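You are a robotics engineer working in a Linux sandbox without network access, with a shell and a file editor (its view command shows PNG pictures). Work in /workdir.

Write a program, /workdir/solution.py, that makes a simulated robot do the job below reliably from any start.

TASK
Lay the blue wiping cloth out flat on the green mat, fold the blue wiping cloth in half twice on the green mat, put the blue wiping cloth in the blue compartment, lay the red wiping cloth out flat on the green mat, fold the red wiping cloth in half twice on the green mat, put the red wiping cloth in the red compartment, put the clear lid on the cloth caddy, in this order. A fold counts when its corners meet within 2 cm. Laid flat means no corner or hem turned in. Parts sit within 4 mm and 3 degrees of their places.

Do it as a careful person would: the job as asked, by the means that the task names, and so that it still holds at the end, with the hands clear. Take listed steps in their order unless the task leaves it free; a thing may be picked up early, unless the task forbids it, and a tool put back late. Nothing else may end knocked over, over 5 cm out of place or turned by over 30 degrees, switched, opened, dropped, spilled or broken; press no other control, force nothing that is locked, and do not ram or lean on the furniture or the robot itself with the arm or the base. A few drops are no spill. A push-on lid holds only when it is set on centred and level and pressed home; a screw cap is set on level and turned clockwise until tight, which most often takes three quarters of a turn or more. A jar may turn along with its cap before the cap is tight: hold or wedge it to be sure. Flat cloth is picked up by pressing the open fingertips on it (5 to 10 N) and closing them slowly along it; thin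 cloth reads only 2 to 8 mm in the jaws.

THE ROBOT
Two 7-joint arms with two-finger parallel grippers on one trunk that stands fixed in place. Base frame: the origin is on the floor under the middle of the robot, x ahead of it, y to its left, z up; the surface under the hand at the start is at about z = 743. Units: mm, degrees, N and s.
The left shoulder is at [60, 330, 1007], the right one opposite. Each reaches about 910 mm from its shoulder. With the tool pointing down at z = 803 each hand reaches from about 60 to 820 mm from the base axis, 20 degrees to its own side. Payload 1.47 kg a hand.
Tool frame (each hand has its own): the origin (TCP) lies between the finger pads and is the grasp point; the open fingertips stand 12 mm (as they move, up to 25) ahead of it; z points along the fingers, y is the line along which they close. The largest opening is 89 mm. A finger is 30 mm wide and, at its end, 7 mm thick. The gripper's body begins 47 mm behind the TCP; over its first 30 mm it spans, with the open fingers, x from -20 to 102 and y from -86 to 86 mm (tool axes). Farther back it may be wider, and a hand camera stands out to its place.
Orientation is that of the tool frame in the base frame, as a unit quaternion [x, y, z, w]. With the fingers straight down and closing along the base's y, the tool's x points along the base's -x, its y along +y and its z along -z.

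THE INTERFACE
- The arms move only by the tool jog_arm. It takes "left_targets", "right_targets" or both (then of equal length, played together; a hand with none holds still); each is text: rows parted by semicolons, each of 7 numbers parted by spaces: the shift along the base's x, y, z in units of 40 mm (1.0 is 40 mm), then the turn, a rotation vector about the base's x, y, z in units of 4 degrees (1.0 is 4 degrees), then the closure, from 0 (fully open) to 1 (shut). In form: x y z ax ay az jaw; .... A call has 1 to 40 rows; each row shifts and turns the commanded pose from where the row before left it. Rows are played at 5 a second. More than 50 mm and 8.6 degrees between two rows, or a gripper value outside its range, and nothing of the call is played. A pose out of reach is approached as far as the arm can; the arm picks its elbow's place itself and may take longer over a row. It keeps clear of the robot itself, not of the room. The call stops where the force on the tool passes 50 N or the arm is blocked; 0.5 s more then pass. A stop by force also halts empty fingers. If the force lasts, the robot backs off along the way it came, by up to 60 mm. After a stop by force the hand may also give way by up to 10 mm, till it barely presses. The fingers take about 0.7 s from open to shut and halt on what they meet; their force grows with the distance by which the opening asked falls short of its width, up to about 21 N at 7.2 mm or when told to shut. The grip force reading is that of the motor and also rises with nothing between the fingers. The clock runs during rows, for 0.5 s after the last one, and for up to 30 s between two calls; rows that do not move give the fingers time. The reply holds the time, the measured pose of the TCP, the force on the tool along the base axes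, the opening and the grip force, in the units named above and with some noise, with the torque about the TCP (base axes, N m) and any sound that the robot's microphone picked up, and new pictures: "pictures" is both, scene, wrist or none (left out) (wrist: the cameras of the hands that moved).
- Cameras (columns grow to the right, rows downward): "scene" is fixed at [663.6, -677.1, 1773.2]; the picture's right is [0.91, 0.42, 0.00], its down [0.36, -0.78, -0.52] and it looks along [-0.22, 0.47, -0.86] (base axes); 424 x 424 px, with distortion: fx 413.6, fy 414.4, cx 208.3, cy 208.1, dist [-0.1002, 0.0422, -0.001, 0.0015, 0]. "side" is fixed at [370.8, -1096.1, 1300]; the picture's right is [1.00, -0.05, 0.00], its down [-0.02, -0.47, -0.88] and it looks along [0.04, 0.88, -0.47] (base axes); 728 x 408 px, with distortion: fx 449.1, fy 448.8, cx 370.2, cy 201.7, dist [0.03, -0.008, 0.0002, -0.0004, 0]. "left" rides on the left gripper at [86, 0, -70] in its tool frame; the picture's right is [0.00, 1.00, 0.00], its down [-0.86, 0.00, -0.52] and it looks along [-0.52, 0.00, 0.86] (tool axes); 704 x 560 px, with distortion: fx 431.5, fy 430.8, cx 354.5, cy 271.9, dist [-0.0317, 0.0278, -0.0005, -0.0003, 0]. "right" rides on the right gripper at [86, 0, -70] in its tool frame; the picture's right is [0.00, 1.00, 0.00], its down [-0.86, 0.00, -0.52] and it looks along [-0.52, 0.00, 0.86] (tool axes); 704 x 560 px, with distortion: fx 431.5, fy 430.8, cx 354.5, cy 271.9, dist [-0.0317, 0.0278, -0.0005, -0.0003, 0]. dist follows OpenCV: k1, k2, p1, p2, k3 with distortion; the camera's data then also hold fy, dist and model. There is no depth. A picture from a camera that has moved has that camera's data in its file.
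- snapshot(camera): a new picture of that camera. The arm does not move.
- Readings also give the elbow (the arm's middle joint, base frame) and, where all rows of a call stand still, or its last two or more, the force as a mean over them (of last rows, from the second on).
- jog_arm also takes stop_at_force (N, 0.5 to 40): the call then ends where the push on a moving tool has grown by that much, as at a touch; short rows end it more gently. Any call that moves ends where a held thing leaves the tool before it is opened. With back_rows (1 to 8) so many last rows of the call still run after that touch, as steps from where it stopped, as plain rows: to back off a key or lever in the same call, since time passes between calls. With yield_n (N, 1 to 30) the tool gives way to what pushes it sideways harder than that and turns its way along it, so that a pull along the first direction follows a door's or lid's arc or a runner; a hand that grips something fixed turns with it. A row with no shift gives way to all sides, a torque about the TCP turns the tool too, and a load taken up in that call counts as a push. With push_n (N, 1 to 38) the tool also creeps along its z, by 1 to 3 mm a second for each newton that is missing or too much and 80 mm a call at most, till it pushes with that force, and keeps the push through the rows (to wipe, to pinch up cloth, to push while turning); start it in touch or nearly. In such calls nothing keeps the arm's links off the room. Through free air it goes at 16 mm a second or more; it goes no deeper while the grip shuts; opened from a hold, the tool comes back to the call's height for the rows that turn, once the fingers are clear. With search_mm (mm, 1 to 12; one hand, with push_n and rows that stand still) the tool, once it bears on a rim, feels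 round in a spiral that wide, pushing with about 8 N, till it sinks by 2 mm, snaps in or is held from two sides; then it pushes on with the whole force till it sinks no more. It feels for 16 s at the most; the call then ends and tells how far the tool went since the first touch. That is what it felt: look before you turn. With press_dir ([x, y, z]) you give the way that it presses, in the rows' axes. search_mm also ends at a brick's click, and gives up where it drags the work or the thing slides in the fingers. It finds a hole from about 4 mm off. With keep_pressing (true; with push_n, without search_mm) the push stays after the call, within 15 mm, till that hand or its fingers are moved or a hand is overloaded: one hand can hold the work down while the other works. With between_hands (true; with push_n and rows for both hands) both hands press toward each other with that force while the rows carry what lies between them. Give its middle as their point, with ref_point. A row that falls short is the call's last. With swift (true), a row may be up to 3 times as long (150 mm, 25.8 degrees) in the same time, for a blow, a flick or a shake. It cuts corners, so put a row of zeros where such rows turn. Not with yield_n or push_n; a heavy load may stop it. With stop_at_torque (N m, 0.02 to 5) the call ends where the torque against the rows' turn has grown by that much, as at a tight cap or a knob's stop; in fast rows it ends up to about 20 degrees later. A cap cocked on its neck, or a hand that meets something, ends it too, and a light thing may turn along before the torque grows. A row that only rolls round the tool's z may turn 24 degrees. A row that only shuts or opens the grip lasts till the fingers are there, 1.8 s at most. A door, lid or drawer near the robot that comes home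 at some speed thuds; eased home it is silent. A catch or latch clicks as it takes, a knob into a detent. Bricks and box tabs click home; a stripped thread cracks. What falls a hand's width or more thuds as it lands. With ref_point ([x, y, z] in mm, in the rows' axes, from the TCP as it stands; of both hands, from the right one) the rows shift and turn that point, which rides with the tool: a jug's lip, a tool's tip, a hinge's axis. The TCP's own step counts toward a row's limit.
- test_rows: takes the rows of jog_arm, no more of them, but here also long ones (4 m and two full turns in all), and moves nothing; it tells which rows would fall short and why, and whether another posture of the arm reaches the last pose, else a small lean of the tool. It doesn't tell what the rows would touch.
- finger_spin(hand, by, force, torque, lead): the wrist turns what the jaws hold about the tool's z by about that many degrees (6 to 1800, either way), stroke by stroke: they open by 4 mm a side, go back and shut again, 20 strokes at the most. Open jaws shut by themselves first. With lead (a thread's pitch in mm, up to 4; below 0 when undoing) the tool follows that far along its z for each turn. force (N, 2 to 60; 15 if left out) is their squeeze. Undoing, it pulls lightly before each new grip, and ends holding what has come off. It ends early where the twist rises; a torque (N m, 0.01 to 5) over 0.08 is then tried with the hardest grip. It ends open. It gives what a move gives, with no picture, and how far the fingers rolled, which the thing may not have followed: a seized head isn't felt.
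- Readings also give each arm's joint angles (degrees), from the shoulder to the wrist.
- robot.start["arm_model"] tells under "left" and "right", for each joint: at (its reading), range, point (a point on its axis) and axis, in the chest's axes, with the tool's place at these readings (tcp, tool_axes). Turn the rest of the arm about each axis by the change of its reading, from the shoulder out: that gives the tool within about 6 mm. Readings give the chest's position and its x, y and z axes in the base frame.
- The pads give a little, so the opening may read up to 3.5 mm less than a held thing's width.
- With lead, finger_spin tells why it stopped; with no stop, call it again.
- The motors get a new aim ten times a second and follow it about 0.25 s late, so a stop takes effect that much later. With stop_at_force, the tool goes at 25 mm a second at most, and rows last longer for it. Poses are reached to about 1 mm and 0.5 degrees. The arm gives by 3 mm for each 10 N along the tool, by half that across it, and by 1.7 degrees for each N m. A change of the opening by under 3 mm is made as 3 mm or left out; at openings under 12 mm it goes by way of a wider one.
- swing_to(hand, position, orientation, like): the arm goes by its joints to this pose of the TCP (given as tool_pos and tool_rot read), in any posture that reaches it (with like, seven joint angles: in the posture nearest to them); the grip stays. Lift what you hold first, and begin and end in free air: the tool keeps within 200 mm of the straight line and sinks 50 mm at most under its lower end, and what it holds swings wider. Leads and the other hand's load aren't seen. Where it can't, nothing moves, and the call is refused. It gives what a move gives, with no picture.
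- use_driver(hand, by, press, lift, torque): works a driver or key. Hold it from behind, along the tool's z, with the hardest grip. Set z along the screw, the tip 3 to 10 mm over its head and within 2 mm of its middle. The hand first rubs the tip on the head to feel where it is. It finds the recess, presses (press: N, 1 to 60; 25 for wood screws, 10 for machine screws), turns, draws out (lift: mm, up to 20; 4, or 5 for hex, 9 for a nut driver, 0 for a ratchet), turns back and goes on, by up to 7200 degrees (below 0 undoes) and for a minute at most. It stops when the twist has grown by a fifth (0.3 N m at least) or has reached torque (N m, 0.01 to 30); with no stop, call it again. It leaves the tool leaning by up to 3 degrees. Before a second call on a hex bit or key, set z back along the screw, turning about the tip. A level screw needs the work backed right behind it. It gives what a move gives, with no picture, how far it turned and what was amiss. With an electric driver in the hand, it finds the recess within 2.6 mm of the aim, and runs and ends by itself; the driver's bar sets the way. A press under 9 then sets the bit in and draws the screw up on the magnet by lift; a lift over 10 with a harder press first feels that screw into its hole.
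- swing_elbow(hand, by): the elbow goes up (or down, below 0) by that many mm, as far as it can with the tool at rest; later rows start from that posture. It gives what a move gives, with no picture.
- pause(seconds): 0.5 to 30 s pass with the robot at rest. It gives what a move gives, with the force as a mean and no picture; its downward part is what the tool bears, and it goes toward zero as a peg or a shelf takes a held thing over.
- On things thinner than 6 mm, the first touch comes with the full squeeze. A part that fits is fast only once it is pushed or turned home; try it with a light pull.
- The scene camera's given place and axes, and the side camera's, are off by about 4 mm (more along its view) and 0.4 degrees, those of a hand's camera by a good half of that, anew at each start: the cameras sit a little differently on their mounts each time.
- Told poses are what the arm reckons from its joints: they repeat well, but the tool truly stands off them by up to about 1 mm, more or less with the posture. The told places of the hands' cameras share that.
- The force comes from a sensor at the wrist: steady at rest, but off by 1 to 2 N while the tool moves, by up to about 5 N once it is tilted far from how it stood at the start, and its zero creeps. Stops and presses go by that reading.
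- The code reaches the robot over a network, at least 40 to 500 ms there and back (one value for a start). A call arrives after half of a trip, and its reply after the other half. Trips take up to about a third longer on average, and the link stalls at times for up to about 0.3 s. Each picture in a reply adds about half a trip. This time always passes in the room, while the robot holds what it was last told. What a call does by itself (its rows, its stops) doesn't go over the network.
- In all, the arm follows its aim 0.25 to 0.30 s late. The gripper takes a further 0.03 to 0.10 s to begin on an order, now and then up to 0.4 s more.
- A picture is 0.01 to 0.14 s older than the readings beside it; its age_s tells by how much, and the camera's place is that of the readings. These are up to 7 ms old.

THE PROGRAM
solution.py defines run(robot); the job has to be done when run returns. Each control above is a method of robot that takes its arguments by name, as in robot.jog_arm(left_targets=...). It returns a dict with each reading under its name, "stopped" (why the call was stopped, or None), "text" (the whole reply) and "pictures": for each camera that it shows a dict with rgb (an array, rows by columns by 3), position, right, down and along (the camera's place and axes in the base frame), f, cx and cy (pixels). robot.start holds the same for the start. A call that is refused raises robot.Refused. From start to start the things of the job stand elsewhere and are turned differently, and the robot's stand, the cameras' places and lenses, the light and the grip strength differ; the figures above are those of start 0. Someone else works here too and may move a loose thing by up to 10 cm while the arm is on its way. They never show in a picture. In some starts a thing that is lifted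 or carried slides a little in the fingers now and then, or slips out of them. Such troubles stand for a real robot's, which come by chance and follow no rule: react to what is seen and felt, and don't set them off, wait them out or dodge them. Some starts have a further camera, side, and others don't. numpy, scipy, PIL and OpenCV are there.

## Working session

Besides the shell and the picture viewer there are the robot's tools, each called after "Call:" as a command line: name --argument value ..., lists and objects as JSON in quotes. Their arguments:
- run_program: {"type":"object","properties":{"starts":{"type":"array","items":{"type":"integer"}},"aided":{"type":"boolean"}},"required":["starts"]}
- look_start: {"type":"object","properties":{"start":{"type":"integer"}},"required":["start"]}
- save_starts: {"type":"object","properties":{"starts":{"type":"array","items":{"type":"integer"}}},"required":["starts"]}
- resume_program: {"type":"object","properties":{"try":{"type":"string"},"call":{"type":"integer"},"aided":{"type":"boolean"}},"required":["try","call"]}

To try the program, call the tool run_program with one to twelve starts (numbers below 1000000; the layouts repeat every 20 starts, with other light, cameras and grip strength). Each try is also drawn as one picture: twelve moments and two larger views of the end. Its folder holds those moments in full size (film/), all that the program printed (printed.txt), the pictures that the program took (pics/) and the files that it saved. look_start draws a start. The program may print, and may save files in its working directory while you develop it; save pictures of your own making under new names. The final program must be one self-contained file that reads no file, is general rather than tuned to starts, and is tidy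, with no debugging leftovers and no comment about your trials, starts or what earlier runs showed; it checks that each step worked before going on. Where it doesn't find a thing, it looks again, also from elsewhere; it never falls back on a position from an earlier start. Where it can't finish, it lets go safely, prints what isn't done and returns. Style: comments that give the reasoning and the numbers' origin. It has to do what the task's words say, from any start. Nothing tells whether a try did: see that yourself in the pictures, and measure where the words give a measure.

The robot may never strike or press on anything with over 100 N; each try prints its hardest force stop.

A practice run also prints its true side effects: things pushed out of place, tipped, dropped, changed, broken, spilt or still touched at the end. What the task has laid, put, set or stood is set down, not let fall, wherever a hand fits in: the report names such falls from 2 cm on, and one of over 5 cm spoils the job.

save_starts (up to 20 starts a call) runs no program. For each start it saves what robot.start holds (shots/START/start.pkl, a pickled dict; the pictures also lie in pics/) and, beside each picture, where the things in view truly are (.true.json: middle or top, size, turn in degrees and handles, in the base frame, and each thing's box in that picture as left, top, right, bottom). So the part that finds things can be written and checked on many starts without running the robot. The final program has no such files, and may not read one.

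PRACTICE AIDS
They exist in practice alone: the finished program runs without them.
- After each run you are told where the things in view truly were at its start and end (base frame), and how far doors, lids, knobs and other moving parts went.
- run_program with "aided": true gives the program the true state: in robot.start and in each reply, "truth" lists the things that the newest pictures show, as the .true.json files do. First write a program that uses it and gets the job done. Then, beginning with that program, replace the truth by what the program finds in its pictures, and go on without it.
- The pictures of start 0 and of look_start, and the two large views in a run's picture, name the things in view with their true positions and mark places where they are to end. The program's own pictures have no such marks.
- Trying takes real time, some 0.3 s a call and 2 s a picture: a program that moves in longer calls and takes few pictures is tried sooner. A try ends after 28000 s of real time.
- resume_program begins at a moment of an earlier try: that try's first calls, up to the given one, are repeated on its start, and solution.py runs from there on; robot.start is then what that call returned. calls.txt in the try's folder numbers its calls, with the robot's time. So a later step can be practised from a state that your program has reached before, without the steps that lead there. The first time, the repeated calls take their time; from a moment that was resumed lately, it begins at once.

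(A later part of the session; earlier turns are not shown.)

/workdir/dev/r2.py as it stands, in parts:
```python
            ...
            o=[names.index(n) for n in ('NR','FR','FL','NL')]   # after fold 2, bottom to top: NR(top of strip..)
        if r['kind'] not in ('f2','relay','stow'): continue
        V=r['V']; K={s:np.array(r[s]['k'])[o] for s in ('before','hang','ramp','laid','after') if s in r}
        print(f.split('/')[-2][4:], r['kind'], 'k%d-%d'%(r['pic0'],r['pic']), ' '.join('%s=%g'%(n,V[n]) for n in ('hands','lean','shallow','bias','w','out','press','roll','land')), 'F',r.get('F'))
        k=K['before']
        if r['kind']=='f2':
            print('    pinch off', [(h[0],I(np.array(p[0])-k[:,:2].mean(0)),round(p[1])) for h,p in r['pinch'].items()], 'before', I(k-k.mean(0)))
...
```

```bash
cd /workdir && grep -vE "^ +(File|~|raise|\^)" runs/028_start4/log.txt | sed -n '28,110p' | cut -c1-170
```

```text
     hem way 1
     pinch l [662, 68] y185 w2.3 r [451, 52] y-175 w2.7 F [(4.5, 1.9), (3.5, 1.8)]
104s    hang l(256,242,267)w2.3 r(256,31,268)w2.7 268,279,33 296,24,53 262,7,255 263,253,265 0.13
109s    laid l(597,241,2)w2.3 r(595,31,2)w2.7 369,283,1 421,42,1 610,7,1 601,253,1 0.85
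113s << lay_by_hem 380,280,1 430,42,1 650,4,1 640,255,7 0.93
H spread=6 draw=10 0.93
116s pic 9 right 380,280,1 430,42,1 650,4,1 640,255,7 0.93
     seen sides [279, 267, 263, 267] cut 19 dent 15 skew 24 area 0.912 at [517, 141] -0
116s >> smooth 380,280,1 430,42,1 650,4,1 640,255,7 0.93
137s pic 10 right 381,276,1 437,42,1 649,-6,1 640,256,7 0.94
     seen sides [280, 277, 259, 259] cut 19 dent 15 skew 28 area 0.911 at [519, 139] -3
     hem way 1
     pinch l [620, 234] y90 w2.3 r [619, 16] y-270 w2.7 F [(4.3, 1.4), (4.6, 2.2)]
150s    hang l(256,245,266)w2.3 r(255,27,266)w3.1 274,288,33 310,38,56 261,7,253 264,268,266 0.14
156s    laid l(596,244,2)w2.3 r(596,27,2)w2.7 370,292,1 421,51,1 610,7,1 601,267,8 0.86
159s << lay_by_hem 378,291,1 424,51,1 644,7,1 636,267,8 0.95
H spread=6 draw=5 0.95
163s pic 11 right 378,291,1 424,51,1 644,7,1 636,267,8 0.95
     seen sides [280, 274, 265, 265] cut 19 dent 15 skew 24 area 0.927 at [514, 151] -1
163s >> smooth 378,291,1 424,51,1 644,7,1 636,267,8 0.95
180s pic 12 right 379,288,1 431,49,1 643,2,1 637,265,8 0.93
     seen sides [280, 278, 260, 260] cut 18 dent 15 skew 26 area 0.917 at [515, 150] -3
     hem way 1
     pinch l [616, 246] y89 w2.3 r [614, 25] y-271 w2.7 F [(5.4, 1.5), (2.9, 2.0)]
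194s    hang l(256,246,265)w2.3 r(256,26,267)w2.7 270,287,33 307,34,57 262,5,253 266,262,269 0.13
199s    laid l(597,245,2)w2.3 r(596,26,2)w2.7 369,289,1 420,48,1 610,6,1 602,262,11 0.86
202s << lay_by_hem 373,285,1 424,47,1 645,7,1 631,267,9 0.95
H spread=9 draw=5 0.95
207s pic 13 right 373,285,1 424,47,1 645,7,1 631,267,9 0.95
     seen sides [278, 275, 266, 266] cut 18 dent 14 skew 24 area 0.928 at [513, 148] +0
207s >> smooth 373,285,1 424,47,1 645,7,1 631,267,9 0.95
236s pic 14 right 382,277,1 446,41,1 669,10,1 639,266,8 0.92
     seen sides [271, 270, 264, 261] cut 21 dent 17 skew 27 area 0.901 at [523, 145] +1
     hem way -1
     pinch l [632, 243] y179 w4.3 r [403, 248] y-181 w2.7 F [(5.0, 2.0), (3.3, 1.9)]
<run_path>.Trouble: stopped in row 5 (left hand): the held thing left the tool; the commanded pose is now the measured one
248s >> recover 438,192,149 459,94,1 669,10,1 570,226,1 0.54
256s pic 15 right 568,77,20 472,100,1 670,10,1 590,225,1 0.45
     seen sides [133, 215, 264, 201] cut 32 dent 47 skew 29 area 0.438 at [574, 111] -13
     hem way None
256s >> unfurl 568,77,20 472,100,1 670,10,1 590,225,1 0.45
     pinch l [643, 28] y86 w3.1 F [(1.8, 1.6)]
<run_path>.Trouble: stopped in row 4 (left hand): the held thing left the tool; the commanded pose is now the measured one
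270s >> recover 575,70,24 480,85,1 664,21,1 593,222,1 0.44
276s pic 16 right 575,70,24 480,85,1 664,21,1 593,222,1 0.44
     seen sides [117, 200, 261, 219] cut 32 dent 32 skew -4 area 0.427 at [577, 109] -14
     hem way None
276s >> unfurl 575,70,24 480,85,1 664,21,1 593,222,1 0.44
     pinch l [643, 44] y60 w3.9 F [(2.8, 1.8)]
<run_path>.Trouble: stopped in row 4 (left hand): the held thing left the tool; the commanded pose is now the measured one
290s >> recover 581,56,17 487,78,1 667,23,1 602,215,1 0.44
297s pic 17 right 581,56,17 487,78,1 667,23,1 602,215,1 0.44
     seen sides [239, 192, 124, 200] cut 25 dent 22 skew 7 area 0.422 at [583, 102] +42
     hem way None
297s >> unfurl 581,56,17 487,78,1 667,23,1 602,215,1 0.44
     pinch l [484, 109] y100 w3.1 F [(4.2, 2.0)]
<run_path>.Trouble: stopped in row 10 (left hand): the held thing left the tool; the commanded pose is now the measured one
310s >> recover 534,37,63 560,82,2 624,46,5 627,177,16 0.32
317s pic 18 right 533,36,63 560,82,2 624,46,5 627,177,16 0.32
     seen sides [171, 175, 170, 124] cut 13 dent 11 skew -25 area 0.319 at [597, 71] +31
     hem way None
317s >> unfurl 533,36,63 560,82,2 624,46,5 627,177,16 0.32
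     pinch l [607, 159] y113 w3.5 F [(3.0, 1.9)]
<run_path>.Trouble: stopped in row 9 (left hand): the held thing left the tool; the commanded pose is now the measured one
330s >> recover 652,271,10 569,121,1 625,41,1 643,137,1 0.29
337s pic 19 right 652,271,10 569,121,1 625,41,1 643,137,1 0.29
     seen sides [139, 216, 123, 152] cut 29 dent 48 skew -28 area 0.274 at [598, 151] +4
     hem way None
337s >> unfurl 652,271,10 569,121,1 625,41,1 643,137,1 0.29
     pinch l [606, 62] y75 w3.5 F [(4.3, 3.3)]
<run_path>.Trouble: stopped in row 7 (left hand): the held thing left the tool; the commanded pose is now the measured one
351s >> recover 661,267,9 567,107,1 617,45,3 601,90,11 0.33
357s pic 20 right 661,268,9 567,107,1 617,45,3 601,90,11 0.33
     seen sides [180, 258, 121, 145] cut 33 dent 26 skew -62 area 0.326 at [607, 147] -2
     hem way None
357s >> unfurl 661,268,9 567,107,1 617,45,3 601,90,11 0.33
     pinch l [643, 243] y97 w3.1 F [(2.5, 2.1)]
<run_path>.Trouble: stopped in row 10 (left hand): the held thing left the tool; the commanded pose is now the measured one
370s >> recover 609,55,56 503,157,2 624,49,10 586,195,1 0.23
379s pic 21 right 600,64,48 503,157,2 623,49,10 586,195,1 0.23
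     seen sides [150, 161, 88, 167] cut 24 dent 23 skew 5 area 0.239 at [582, 122] +36
     hem way None
379s >> unfurl 600,64,48 503,157,2 623,49,10 586,195,1 0.23
```

```bash
cd /workdir && R=200 PLAIN=1 python3 dev/show.py 5 360 runs/028_start4/k_{13,14,15,16,17,18,19,20,21,22}.pkl; sed -i "s/('hands','lean','shallow','bias','w','out','press','roll','land')/(('lean','shallow','step','land','w','press','bias','tilt','pace','taut') if r['kind'][:2]=='f2' else ('lean','deep','out','anchor','press'))/; s/('f2','relay','stow')/('f2','f2lay','relay','stow')/; s/r\['kind'\]=='f2':/r['kind'][:2]=='f2':/" dev/r2.py; python3 dev/r2.py 028
```

```text
start0 f2lay k12-12 lean=20 shallow=2.5 step=24 land=2 w=70 press=13 bias=0 tilt=0 pace=4 taut=3 F [[10.4, 0.6], [9.8, 1.2]]
    pinch off [('l', [109, 0], 178), ('r', [24, 3], -2)] before [[0, -136, -1], [-1, -138, -3], [2, 135, 2], [-1, 139, 3]]
    before [[0, -136, -1], [-1, -138, -3], [2, 135, 2], [-1, 139, 3]] spread 277
    hang   w[4.4, 4.4] z140 [[-51, -4, -102], [-53, -6, -127], [-56, 10, -111], [-75, 6, -99]]
    laid   w[4.4, 4.4] z10 [[-63, 79, -10], [-59, 112, -10], [-70, 103, -9], [-85, 92, -10]]
start0 f2lay k12-12 lean=35 shallow=2.5 step=40 land=14 w=70 press=13 bias=0 tilt=0 pace=4 taut=3 F [[10.4, 0.6], [9.8, 1.2]]
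    pinch off [('l', [109, 0], 178), ('r', [24, 3], -2)] before [[0, -136, -1], [-1, -138, -3], [2, 135, 2], [-1, 139, 3]]
    before [[0, -136, -1], [-1, -138, -3], [2, 135, 2], [-1, 139, 3]] spread 277
    hang   w[4.4, 4.4] z139 [[-62, 7, -102], [-51, -1, -129], [-59, 15, -109], [-79, 12, -97]]
    laid   w[4.4, 4.4] z25 [[-60, 83, -24], [-57, 114, -24], [-68, 102, -19], [-84, 90, -24]]
start0 f2 k12-13 lean=0 shallow=2.5 step=14 land=2 w=70 press=13 bias=0 tilt=0 pace=4 taut=3 F [[10.4, 0.6], [9.8, 1.2]]
    pinch off [('l', [109, 0], 178), ('r', [24, 3], -2)] before [[0, -136, -1], [-1, -138, -3], [2, 135, 2], [-1, 139, 3]]
    before [[0, -136, -1], [-1, -138, -3], [2, 135, 2], [-1, 139, 3]] spread 277
    hang   w[3.9, 4.4] z140 [[-49, -6, -101], [-49, -3, -131], [-61, 11, -111], [-77, 7, -100]]
    laid   w[3.9, 4.4] z9 [[-61, 73, -9], [-55, 114, -9], [-66, 103, -6], [-81, 96, -8]]
    after  [[6, -23, -1], [10, 17, -1], [-1, 7, 2], [-15, -2, 0]] spread 40
start0 relay k13-14 lean=0 deep=32 out=3 anchor=1 press=14 F [[10.7, 1.1]]
    before [[6, -23, -1], [10, 17, -1], [-1, 7, 2], [-15, -2, 0]] spread 40
    hang   w[3.7] z146 [[-40, -9, -117], [-26, -10, -138], [-31, 10, -134], [-60, 14, -117]]
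    laid   w[3.7] z6 [[-51, 95, -4], [-32, 124, -5], [-35, 127, 6], [-62, 114, -5]]
    after  [[-5, -15, -2], [15, 13, -3], [10, 16, 8], [-21, -13, -3]] spread 44
start0 relay k14-15 lean=20 deep=40 out=8 anchor=1 press=8 F [[5.1, 1.8]]
    before [[-5, -15, -2], [15, 13, -3], [10, 16, 8], [-21, -13, -3]] spread 44
    hang   w[7.1] z146 [[-37, -15, -125], [-8, -20, -145], [-10, 17, -135], [-78, 38, -85]]
    laid   w[7.1] z9 [[-40, 112, -7], [5, 153, 2], [21, 175, 3], [-108, 63, -8]]
    after  [[-10, -14, -4], [36, 27, 4], [52, 50, 6], [-78, -64, -6]] spread 173
start0 f2lay k31-31 lean=35 shallow=5 step=24 land=8 w=60 press=20 bias=2 tilt=0 pace=9 taut=3 F [[15.3, 2.2], [15.4, 2.1]]
    pinch off [('l', [109, 5], 179), ('r', [25, 6], -1)] before [[3, -134, 3], [0, -139, -3], [-2, 134, -1], [-1, 139, 1]]
    before [[3, -134, 3], [0, -139, -3], [-2, 134, -1], [-1, 139, 1]] spread 278
    hang   w[3.2, 3.9] z143 [[-60, -12, -111], [-66, -11, -128], [-59, 21, -110], [-69, 16, -106]]
    laid   w[3.2, 3.9] z17 [[-80, 90, -16], [-72, 116, -16], [-59, 106, -12], [-72, 105, -13]]
start0 f2lay k31-31 lean=0 shallow=2.5 step=14 land=8 w=60 press=20 bias=2 tilt=0 pace=9 taut=3 F [[15.3, 2.2], [15.4, 2.1]]
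    pinch off [('l', [109, 5], 179), ('r', [25, 6], -1)] before [[3, -134, 3], [0, -139, -3], [-2, 134, -1], [-1, 139, 1]]
    before [[3, -134, 3], [0, -139, -3], [-2, 134, -1], [-1, 139, 1]] spread 278
    hang   w[3.2, 3.9] z143 [[-62, -13, -112], [-71, -12, -129], [-56, 10, -116], [-67, 8, -113]]
    laid   w[3.2, 3.9] z12 [[-70, 81, -11], [-73, 110, -10], [-58, 106, -9], [-69, 107, -8]]
start13 f2lay k19-19 lean=0 shallow=2.5 step=24 land=8 w=54 press=8 bias=2 tilt=0 pace=9 taut=3 F [[5.9, 5.3], [5.7, 4.8]]
    pinch off [('l', [104, 0], 181), ('r', [19, -1], 1)] before [[8, -123, 3], [-4, -138, -7], [0, 135, -4], [-4, 125, 7]]
    before [[8, -123, 3], [-4, -138, -7], [0, 135, -4], [-4, 125, 7]] spread 273
    hang   w[5.1, 3.7] z149 [[-56, -20, -98], [-68, -13, -115], [-48, 21, -122], [-64, 32, -103]]
    laid   w[5.1, 3.7] z14 [[-54, 64, -14], [-72, 86, -13], [-49, 118, -9], [-65, 102, 1]]
start13 f2lay k19-19 lean=35 shallow=2.5 step=40 land=8 w=54 press=8 bias=2 tilt=0 pace=9 taut=3 F [[5.9, 5.3], [5.7, 4.8]]
    pinch off [('l', [104, 0], 181), ('r', [19, -1], 1)] before [[8, -123, 3], [-4, -138, -7], [0, 135, -4], [-4, 125, 7]]
    before [[8, -123, 3], [-4, -138, -7], [0, 135, -4], [-4, 125, 7]] spread 273
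    hang   w[5.1, 3.7] z149 [[-54, -10, -100], [-71, -2, -114], [-53, 24, -121], [-71, 31, -100]]
    laid   w[5.1, 3.7] z20 [[-51, 79, -19], [-72, 99, -15], [-49, 122, -18], [-67, 104, -7]]
start13 f2 k19-20 lean=20 shallow=5 step=40 land=14 w=54 press=8 bias=2 tilt=0 pace=9 taut=3 F [[5.9, 5.3], [5.7, 4.8]]
    pinch off [('l', [104, 0], 181), ('r', [19, -1], 1)] before [[8, -123, 3], [-4, -138, -7], [0, 135, -4], [-4, 125, 7]]
    before [[8, -123, 3], [-4, -138, -7], [0, 135, -4], [-4, 125, 7]] spread 273
    hang   w[5.1, 3.7] z148 [[-54, -13, -101], [-71, 8, -115], [-47, 23, -124], [-67, 32, -103]]
    laid   w[5.1, 3.7] z23 [[-51, 78, -23], [-73, 102, -20], [-48, 119, -22], [-66, 103, -12]]
    after  [[8, -22, -4], [-13, 1, 0], [11, 18, -2], [-7, 2, 8]] spread 40
start13 relay k20-21 lean=0 deep=32 out=3 anchor=0 press=8 F [[4.8, 2.6]]
    before [[8, -22, -4], [-13, 1, 0], [11, 18, -2], [-7, 2, 8]] spread 40
    hang   w[3.7] z149 [[-44, -11, -113], [-68, -3, -125], [-48, 24, -125], [-71, 23, -98]]
    laid   w[3.7] z6 [[-38, 99, -6], [-66, 118, -4], [-47, 129, 0], [-68, 104, 8]]
    after  [[18, -10, -7], [-10, 9, -5], [9, 19, 3], [-17, -18, 10]] spread 46
start13 relay k21-22 lean=20 deep=40 out=8 anchor=1 press=8 F [[4.8, 1.2]]
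    before [[18, -10, -7], [-10, 9, -5], [9, 20, 3], [-17, -18, 10]] spread 47
    hang   w[4.1] z145 [[-33, -6, -114], [-59, -5, -127], [-47, 27, -125], [-73, 18, -83]]
    laid   w[4.1] z10 [[-31, 99, -10], [-65, 117, -6], [-47, 125, -1], [-75, 81, 4]]
    after  [[23, -6, -7], [-10, 11, -3], [7, 20, 3], [-21, -24, 8]] spread 52
start17 f2lay k10-10 lean=35 shallow=5 step=24 land=2 w=54 press=13 bias=2 tilt=0 pace=9 taut=0 F [[9.7, 4.0], [9.1, 4.4]]
    pinch off [('l', [108, 5], 181), ('r', [27, 3], 1)] before [[3, -136, 3], [0, -136, -2], [-1, 137, -2], [-1, 136, 0]]
    before [[3, -136, 3], [0, -136, -2], [-1, 137, -2], [-1, 136, 0]] spread 273
    hang   w[10.5, 3.7] z148 [[-59, -13, -130], [-41, 14, -150], [-53, 14, -121], [-67, 20, -105]]
    laid   w[10.5, 4.1] z14 [[-75, 112, -13], [-49, 140, -13], [-64, 113, -8], [-73, 100, -7]]
start17 f2lay k10-10 lean=20 shallow=5 step=40 land=2 w=54 press=13 bias=2 tilt=0 pace=9 taut=0 F [[9.7, 4.0], [9.1, 4.4]]
    pinch off [('l', [108, 5], 181), ('r', [27, 3], 1)] before [[3, -136, 3], [0, -136, -2], [-1, 137, -2], [-1, 136, 0]]
    before [[3, -136, 3], [0, -136, -2], [-1, 137, -2], [-1, 136, 0]] spread 273
    hang   w[10.5, 3.1] z148 [[-63, -7, -131], [-38, 5, -151], [-55, 11, -123], [-68, 19, -105]]
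    laid   w[10.5, 3.1] z12 [[-76, 108, -12], [-50, 137, -9], [-66, 111, -7], [-75, 96, -7]]
start17 f2 k10-11 lean=0 shallow=5 step=14 land=8 w=54 press=13 bias=2 tilt=0 pace=9 taut=0 F [[9.7, 4.0], [9.1, 4.4]]
    pinch off [('l', [108, 5], 181), ('r', [27, 3], 1)] before [[3, -136, 3], [0, -136, -2], [-1, 137, -2], [-1, 136, 0]]
    before [[3, -136, 3], [0, -136, -2], [-1, 137, -2], [-1, 136, 0]] spread 273
    hang   w[10.5, 3.1] z148 [[-63, -3, -129], [-38, -5, -151], [-55, 3, -124], [-68, 10, -107]]
    laid   w[10.5, 3.1] z14 [[-77, 103, -13], [-51, 133, -10], [-67, 107, -8], [-76, 91, -8]]
    after  [[-10, -5, -3], [19, 23, 0], [1, -2, 2], [-9, -16, 2]] spread 48
start17 relay k11-12 lean=0 deep=40 out=8 anchor=0.5 press=8 F [[5.3, 0.6]]
    before [[-10, -5, -3], [19, 23, 0], [1, -2, 2], [-9, -16, 2]] spread 48
    hang   w[3.1] z145 [[-64, -23, -124], [-38, -7, -144], [-47, 0, -117], [-50, 6, -97]]
    laid   w[3.1] z5 [[-72, 115, -5], [-40, 140, -1], [-49, 117, -1], [-53, 101, 0]]
    after  [[-19, -1, -4], [13, 24, 0], [5, -2, 2], [1, -22, 2]] spread 48
start17 relay k12-13 lean=0 deep=24 out=3 anchor=0 press=14 F [[11.1, 1.6]]
    before [[-19, -1, -4], [13, 24, 0], [5, -2, 2], [1, -22, 2]] spread 48
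    hang   w[2.4] z170 [[-48, -19, -146], [-1, 13, -169], [-2, 18, -140], [-42, 24, -100]]
    laid   w[2.4] z6 [[-63, 117, -5], [-12, 155, 0], [-15, 129, 0], [-52, 91, -3]]
    after  [[-28, -5, -3], [24, 32, 3], [20, 7, 2], [-16, -33, -1]] spread 76
start5 f2lay k10-10 lean=20 shallow=2.5 step=24 land=8 w=70 press=13 bias=2 tilt=0 pace=4 taut=3 F [[10.5, 0.5], [10.8, 1.0]]
    pinch off [('l', [20, 0], 0), ('r', [104, -1], -180)] before [[13, -134, 0], [-4, -140, -1], [-1, 138, -1], [-7, 136, 1]]
    before [[13, -134, 0], [-4, -140, -1], [-1, 138, -1], [-7, 136, 1]] spread 277
    hang   w[4.8, 6.1] z139 [[-41, 0, -112], [-58, 0, -119], [-62, 13, -113], [-72, 24, -102]]
    laid   w[4.8, 6.1] z15 [[-64, 92, -15], [-64, 107, -15], [-66, 107, -14], [-75, 99, -9]]
start5 f2lay k10-10 lean=20 shallow=2.5 step=14 land=2 w=70 press=13 bias=2 tilt=0 pace=4 taut=3 F [[10.5, 0.5], [10.8, 1.0]]
    pinch off [('l', [20, 0], 0), ('r', [104, -1], -180)] before [[13, -134, 0], [-4, -140, -1], [-1, 138, -1], [-7, 136, 1]]
    before [[13, -134, 0], [-4, -140, -1], [-1, 138, -1], [-7, 136, 1]] spread 277
    hang   w[4.8, 6.1] z139 [[-44, 9, -113], [-61, 12, -118], [-62, 23, -113], [-73, 26, -102]]
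    laid   w[4.8, 6.1] z10 [[-66, 93, -10], [-65, 108, -10], [-67, 108, -9], [-76, 99, -4]]
start5 f2lay k19-19 lean=35 shallow=2.5 step=24 land=2 w=60 press=13 bias=0 tilt=20 pace=4 taut=3 F [[9.2, -0.7], [9.9, 7.6]]
    pinch off [('l', [22, -2], 1), ('r', [107, -1], -179)] before [[-1, -138, 2], [0, -132, 0], [2, 138, -2], [-1, 132, -1]]
    before [[-1, -138, 2], [0, -132, 0], [2, 138, -2], [-1, 132, -1]] spread 277
    hang   w[4.8, 4.8] z144 [[-52, -28, -111], [-63, 0, -115], [-62, 4, -123], [-67, 21, -103]]
    laid   w[4.8, 4.8] z13 [[-24, 88, -12], [-65, 99, -12], [-66, 110, -12], [-67, 106, -10]]
start5 f2lay k19-19 lean=0 shallow=5 step=24 land=2 w=60 press=13 bias=0 tilt=20 pace=4 taut=3 F [[9.2, -0.7], [9.9, 7.6]]
    pinch off [('l', [22, -2], 1), ('r', [107, -1], -179)] before [[-1, -138, 2], [0, -132, 0], [2, 138, -2], [-1, 132, -1]]
    before [[-1, -138, 2], [0, -132, 0], [2, 138, -2], [-1, 132, -1]] spread 277
    hang   w[4.4, 4.8] z145 [[-50, -15, -114], [-62, 2, -118], [-63, 6, -123], [-64, 14, -109]]
    laid   w[4.8, 4.4] z11 [[-54, 87, -5], [-71, 98, -10], [-72, 105, -10], [-73, 99, -6]]
start5 f2 k19-20 lean=0 shallow=2.5 step=14 land=8 w=60 press=13 bias=0 tilt=20 pace=4 taut=3 F [[9.2, -0.7], [9.9, 7.6]]
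    pinch off [('l', [22, -2], 1), ('r', [107, -1], -179)] before [[-1, -138, 2], [0, -132, 0], [2, 138, -2], [-1, 132, -1]]
    before [[-1, -138, 2], [0, -132, 0], [2, 138, -2], [-1, 132, -1]] spread 277
    hang   w[4.8, 4.0] z144 [[-57, 0, -110], [-65, 5, -119], [-67, 7, -120], [-66, 22, -107]]
    laid   w[4.8, 4.0] z12 [[-43, 86, -6], [-57, 102, -12], [-66, 105, -12], [-65, 105, -10]]
    after  [[13, -14, 3], [0, 2, -2], [-8, 8, -2], [-5, 4, 1]] spread 31
start5 relay k20-21 lean=0 deep=50 out=8 anchor=1 press=8 F [[6.1, -0.8]]
    before [[13, -14, 3], [0, 2, -2], [-8, 8, -2], [-5, 4, 1]] spread 31
    hang   w[4.0] z129 [[-40, -17, -114], [-58, -3, -114], [-58, 1, -115], [-59, 5, -99]]
    laid   w[4.0] z5 [[-37, 99, 3], [-57, 108, -4], [-58, 113, 2], [-59, 98, 5]]
    after  [[16, -4, 1], [-4, 6, -6], [-4, 10, 1], [-7, -10, 5]] spread 24
start5 relay k21-22 lean=0 deep=40 out=3 anchor=0.5 press=14 F [[12.6, -0.2]]
    before [[16, -4, 1], [-4, 6, -6], [-4, 10, 1], [-7, -10, 5]] spread 24
    hang   w[3.2] z139 [[-30, -18, -129], [-32, 4, -126], [-29, 6, -127], [-25, 12, -99]]
    laid   w[3.2] z5 [[-51, 107, -5], [-47, 115, -2], [-48, 116, 1], [-42, 92, 3]]
    after  [[-2, 2, -6], [1, 9, 0], [2, 11, 2], [0, -23, 4]] spread 34
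start5 stow k22-24 lean=0 deep=40 out=8 anchor=0 press=8 F None
    before [[-2, 2, -6], [1, 9, 0], [2, 11, 2], [0, -23, 4]] spread 34
    after  [[-9, 7, -4], [-8, 8, -2], [3, 12, 2], [13, -26, 4]] spread 41
```

View /workdir/t.png

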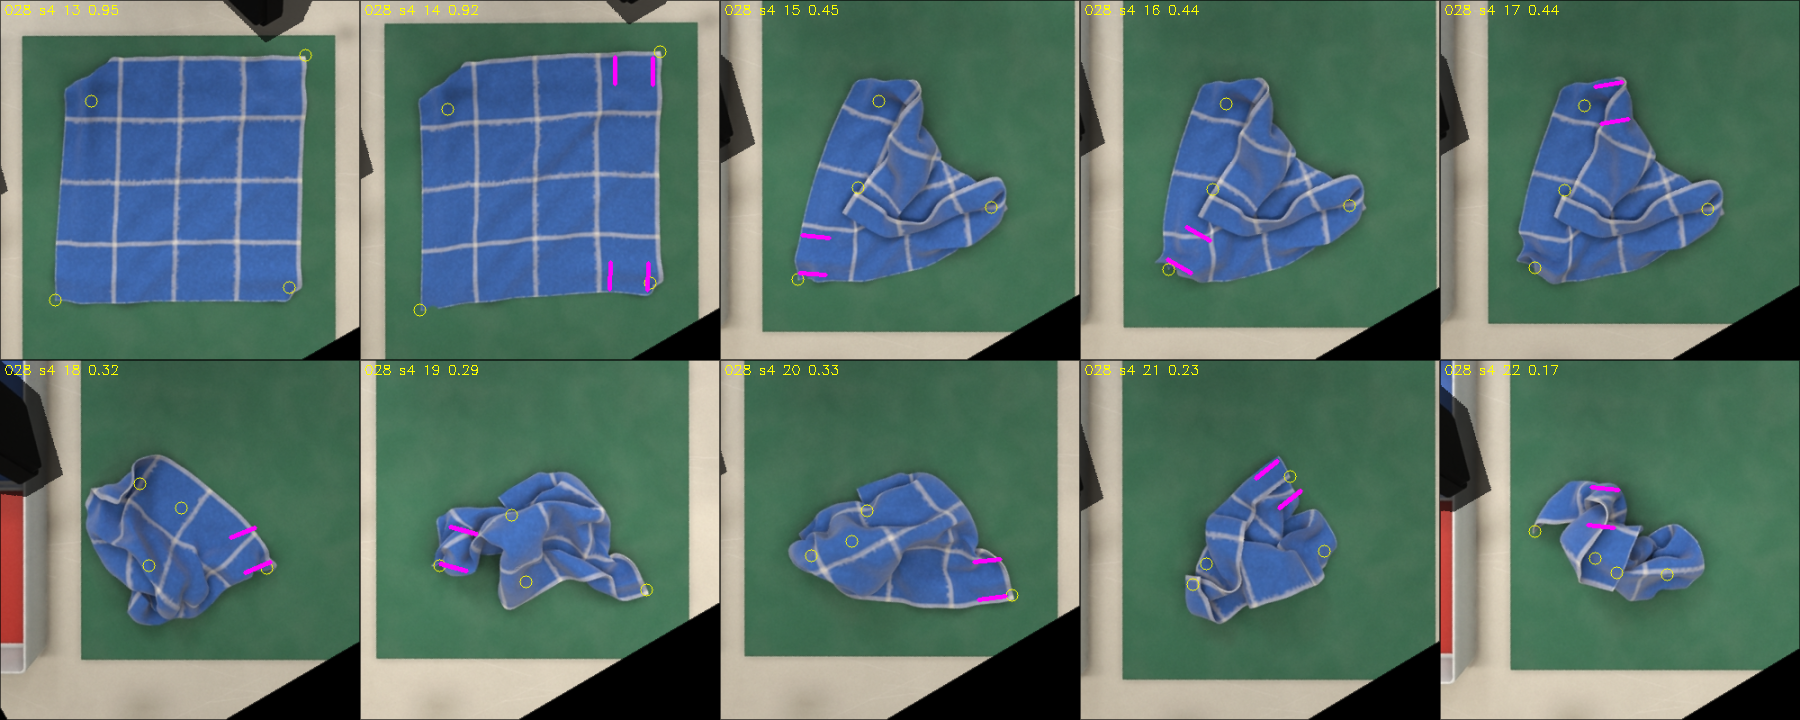

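```bash
cd /workdir; wc -l src/*.py dev/*.py
```

```text
   327 src/a_motion.py
   351 src/b_vision.py
   159 src/c_cloth.py
   489 src/d_job.py
   134 dev/base.py
    24 dev/dry.py
    29 dev/e1.py
    27 dev/e2.py
    10 dev/e3.py
    22 dev/e4.py
    28 dev/e5.py
    19 dev/e6.py
    27 dev/e7.py
    42 dev/e8.py
     3 dev/e9.py
    19 dev/f1.py
    21 dev/f2.py
    32 dev/fk.py
   119 dev/log.py
    32 dev/mock.py
    19 dev/r1.py
    23 dev/r2.py
    18 dev/rh.py
    31 dev/show.py
    12 dev/showk.py
    18 dev/t1.py
    21 dev/t2.py
     8 dev/t3.py
    36 dev/t4.py
    39 dev/t5.py
     7 dev/t6.py
    90 dev/t7.py
    78 dev/t8.py
    16 dev/testcorn.py
    17 dev/testlid.py
    11 dev/tile.py
     5 dev/tops.py
    15 dev/unf.py
    32 dev/vis.py
  2410 total
```

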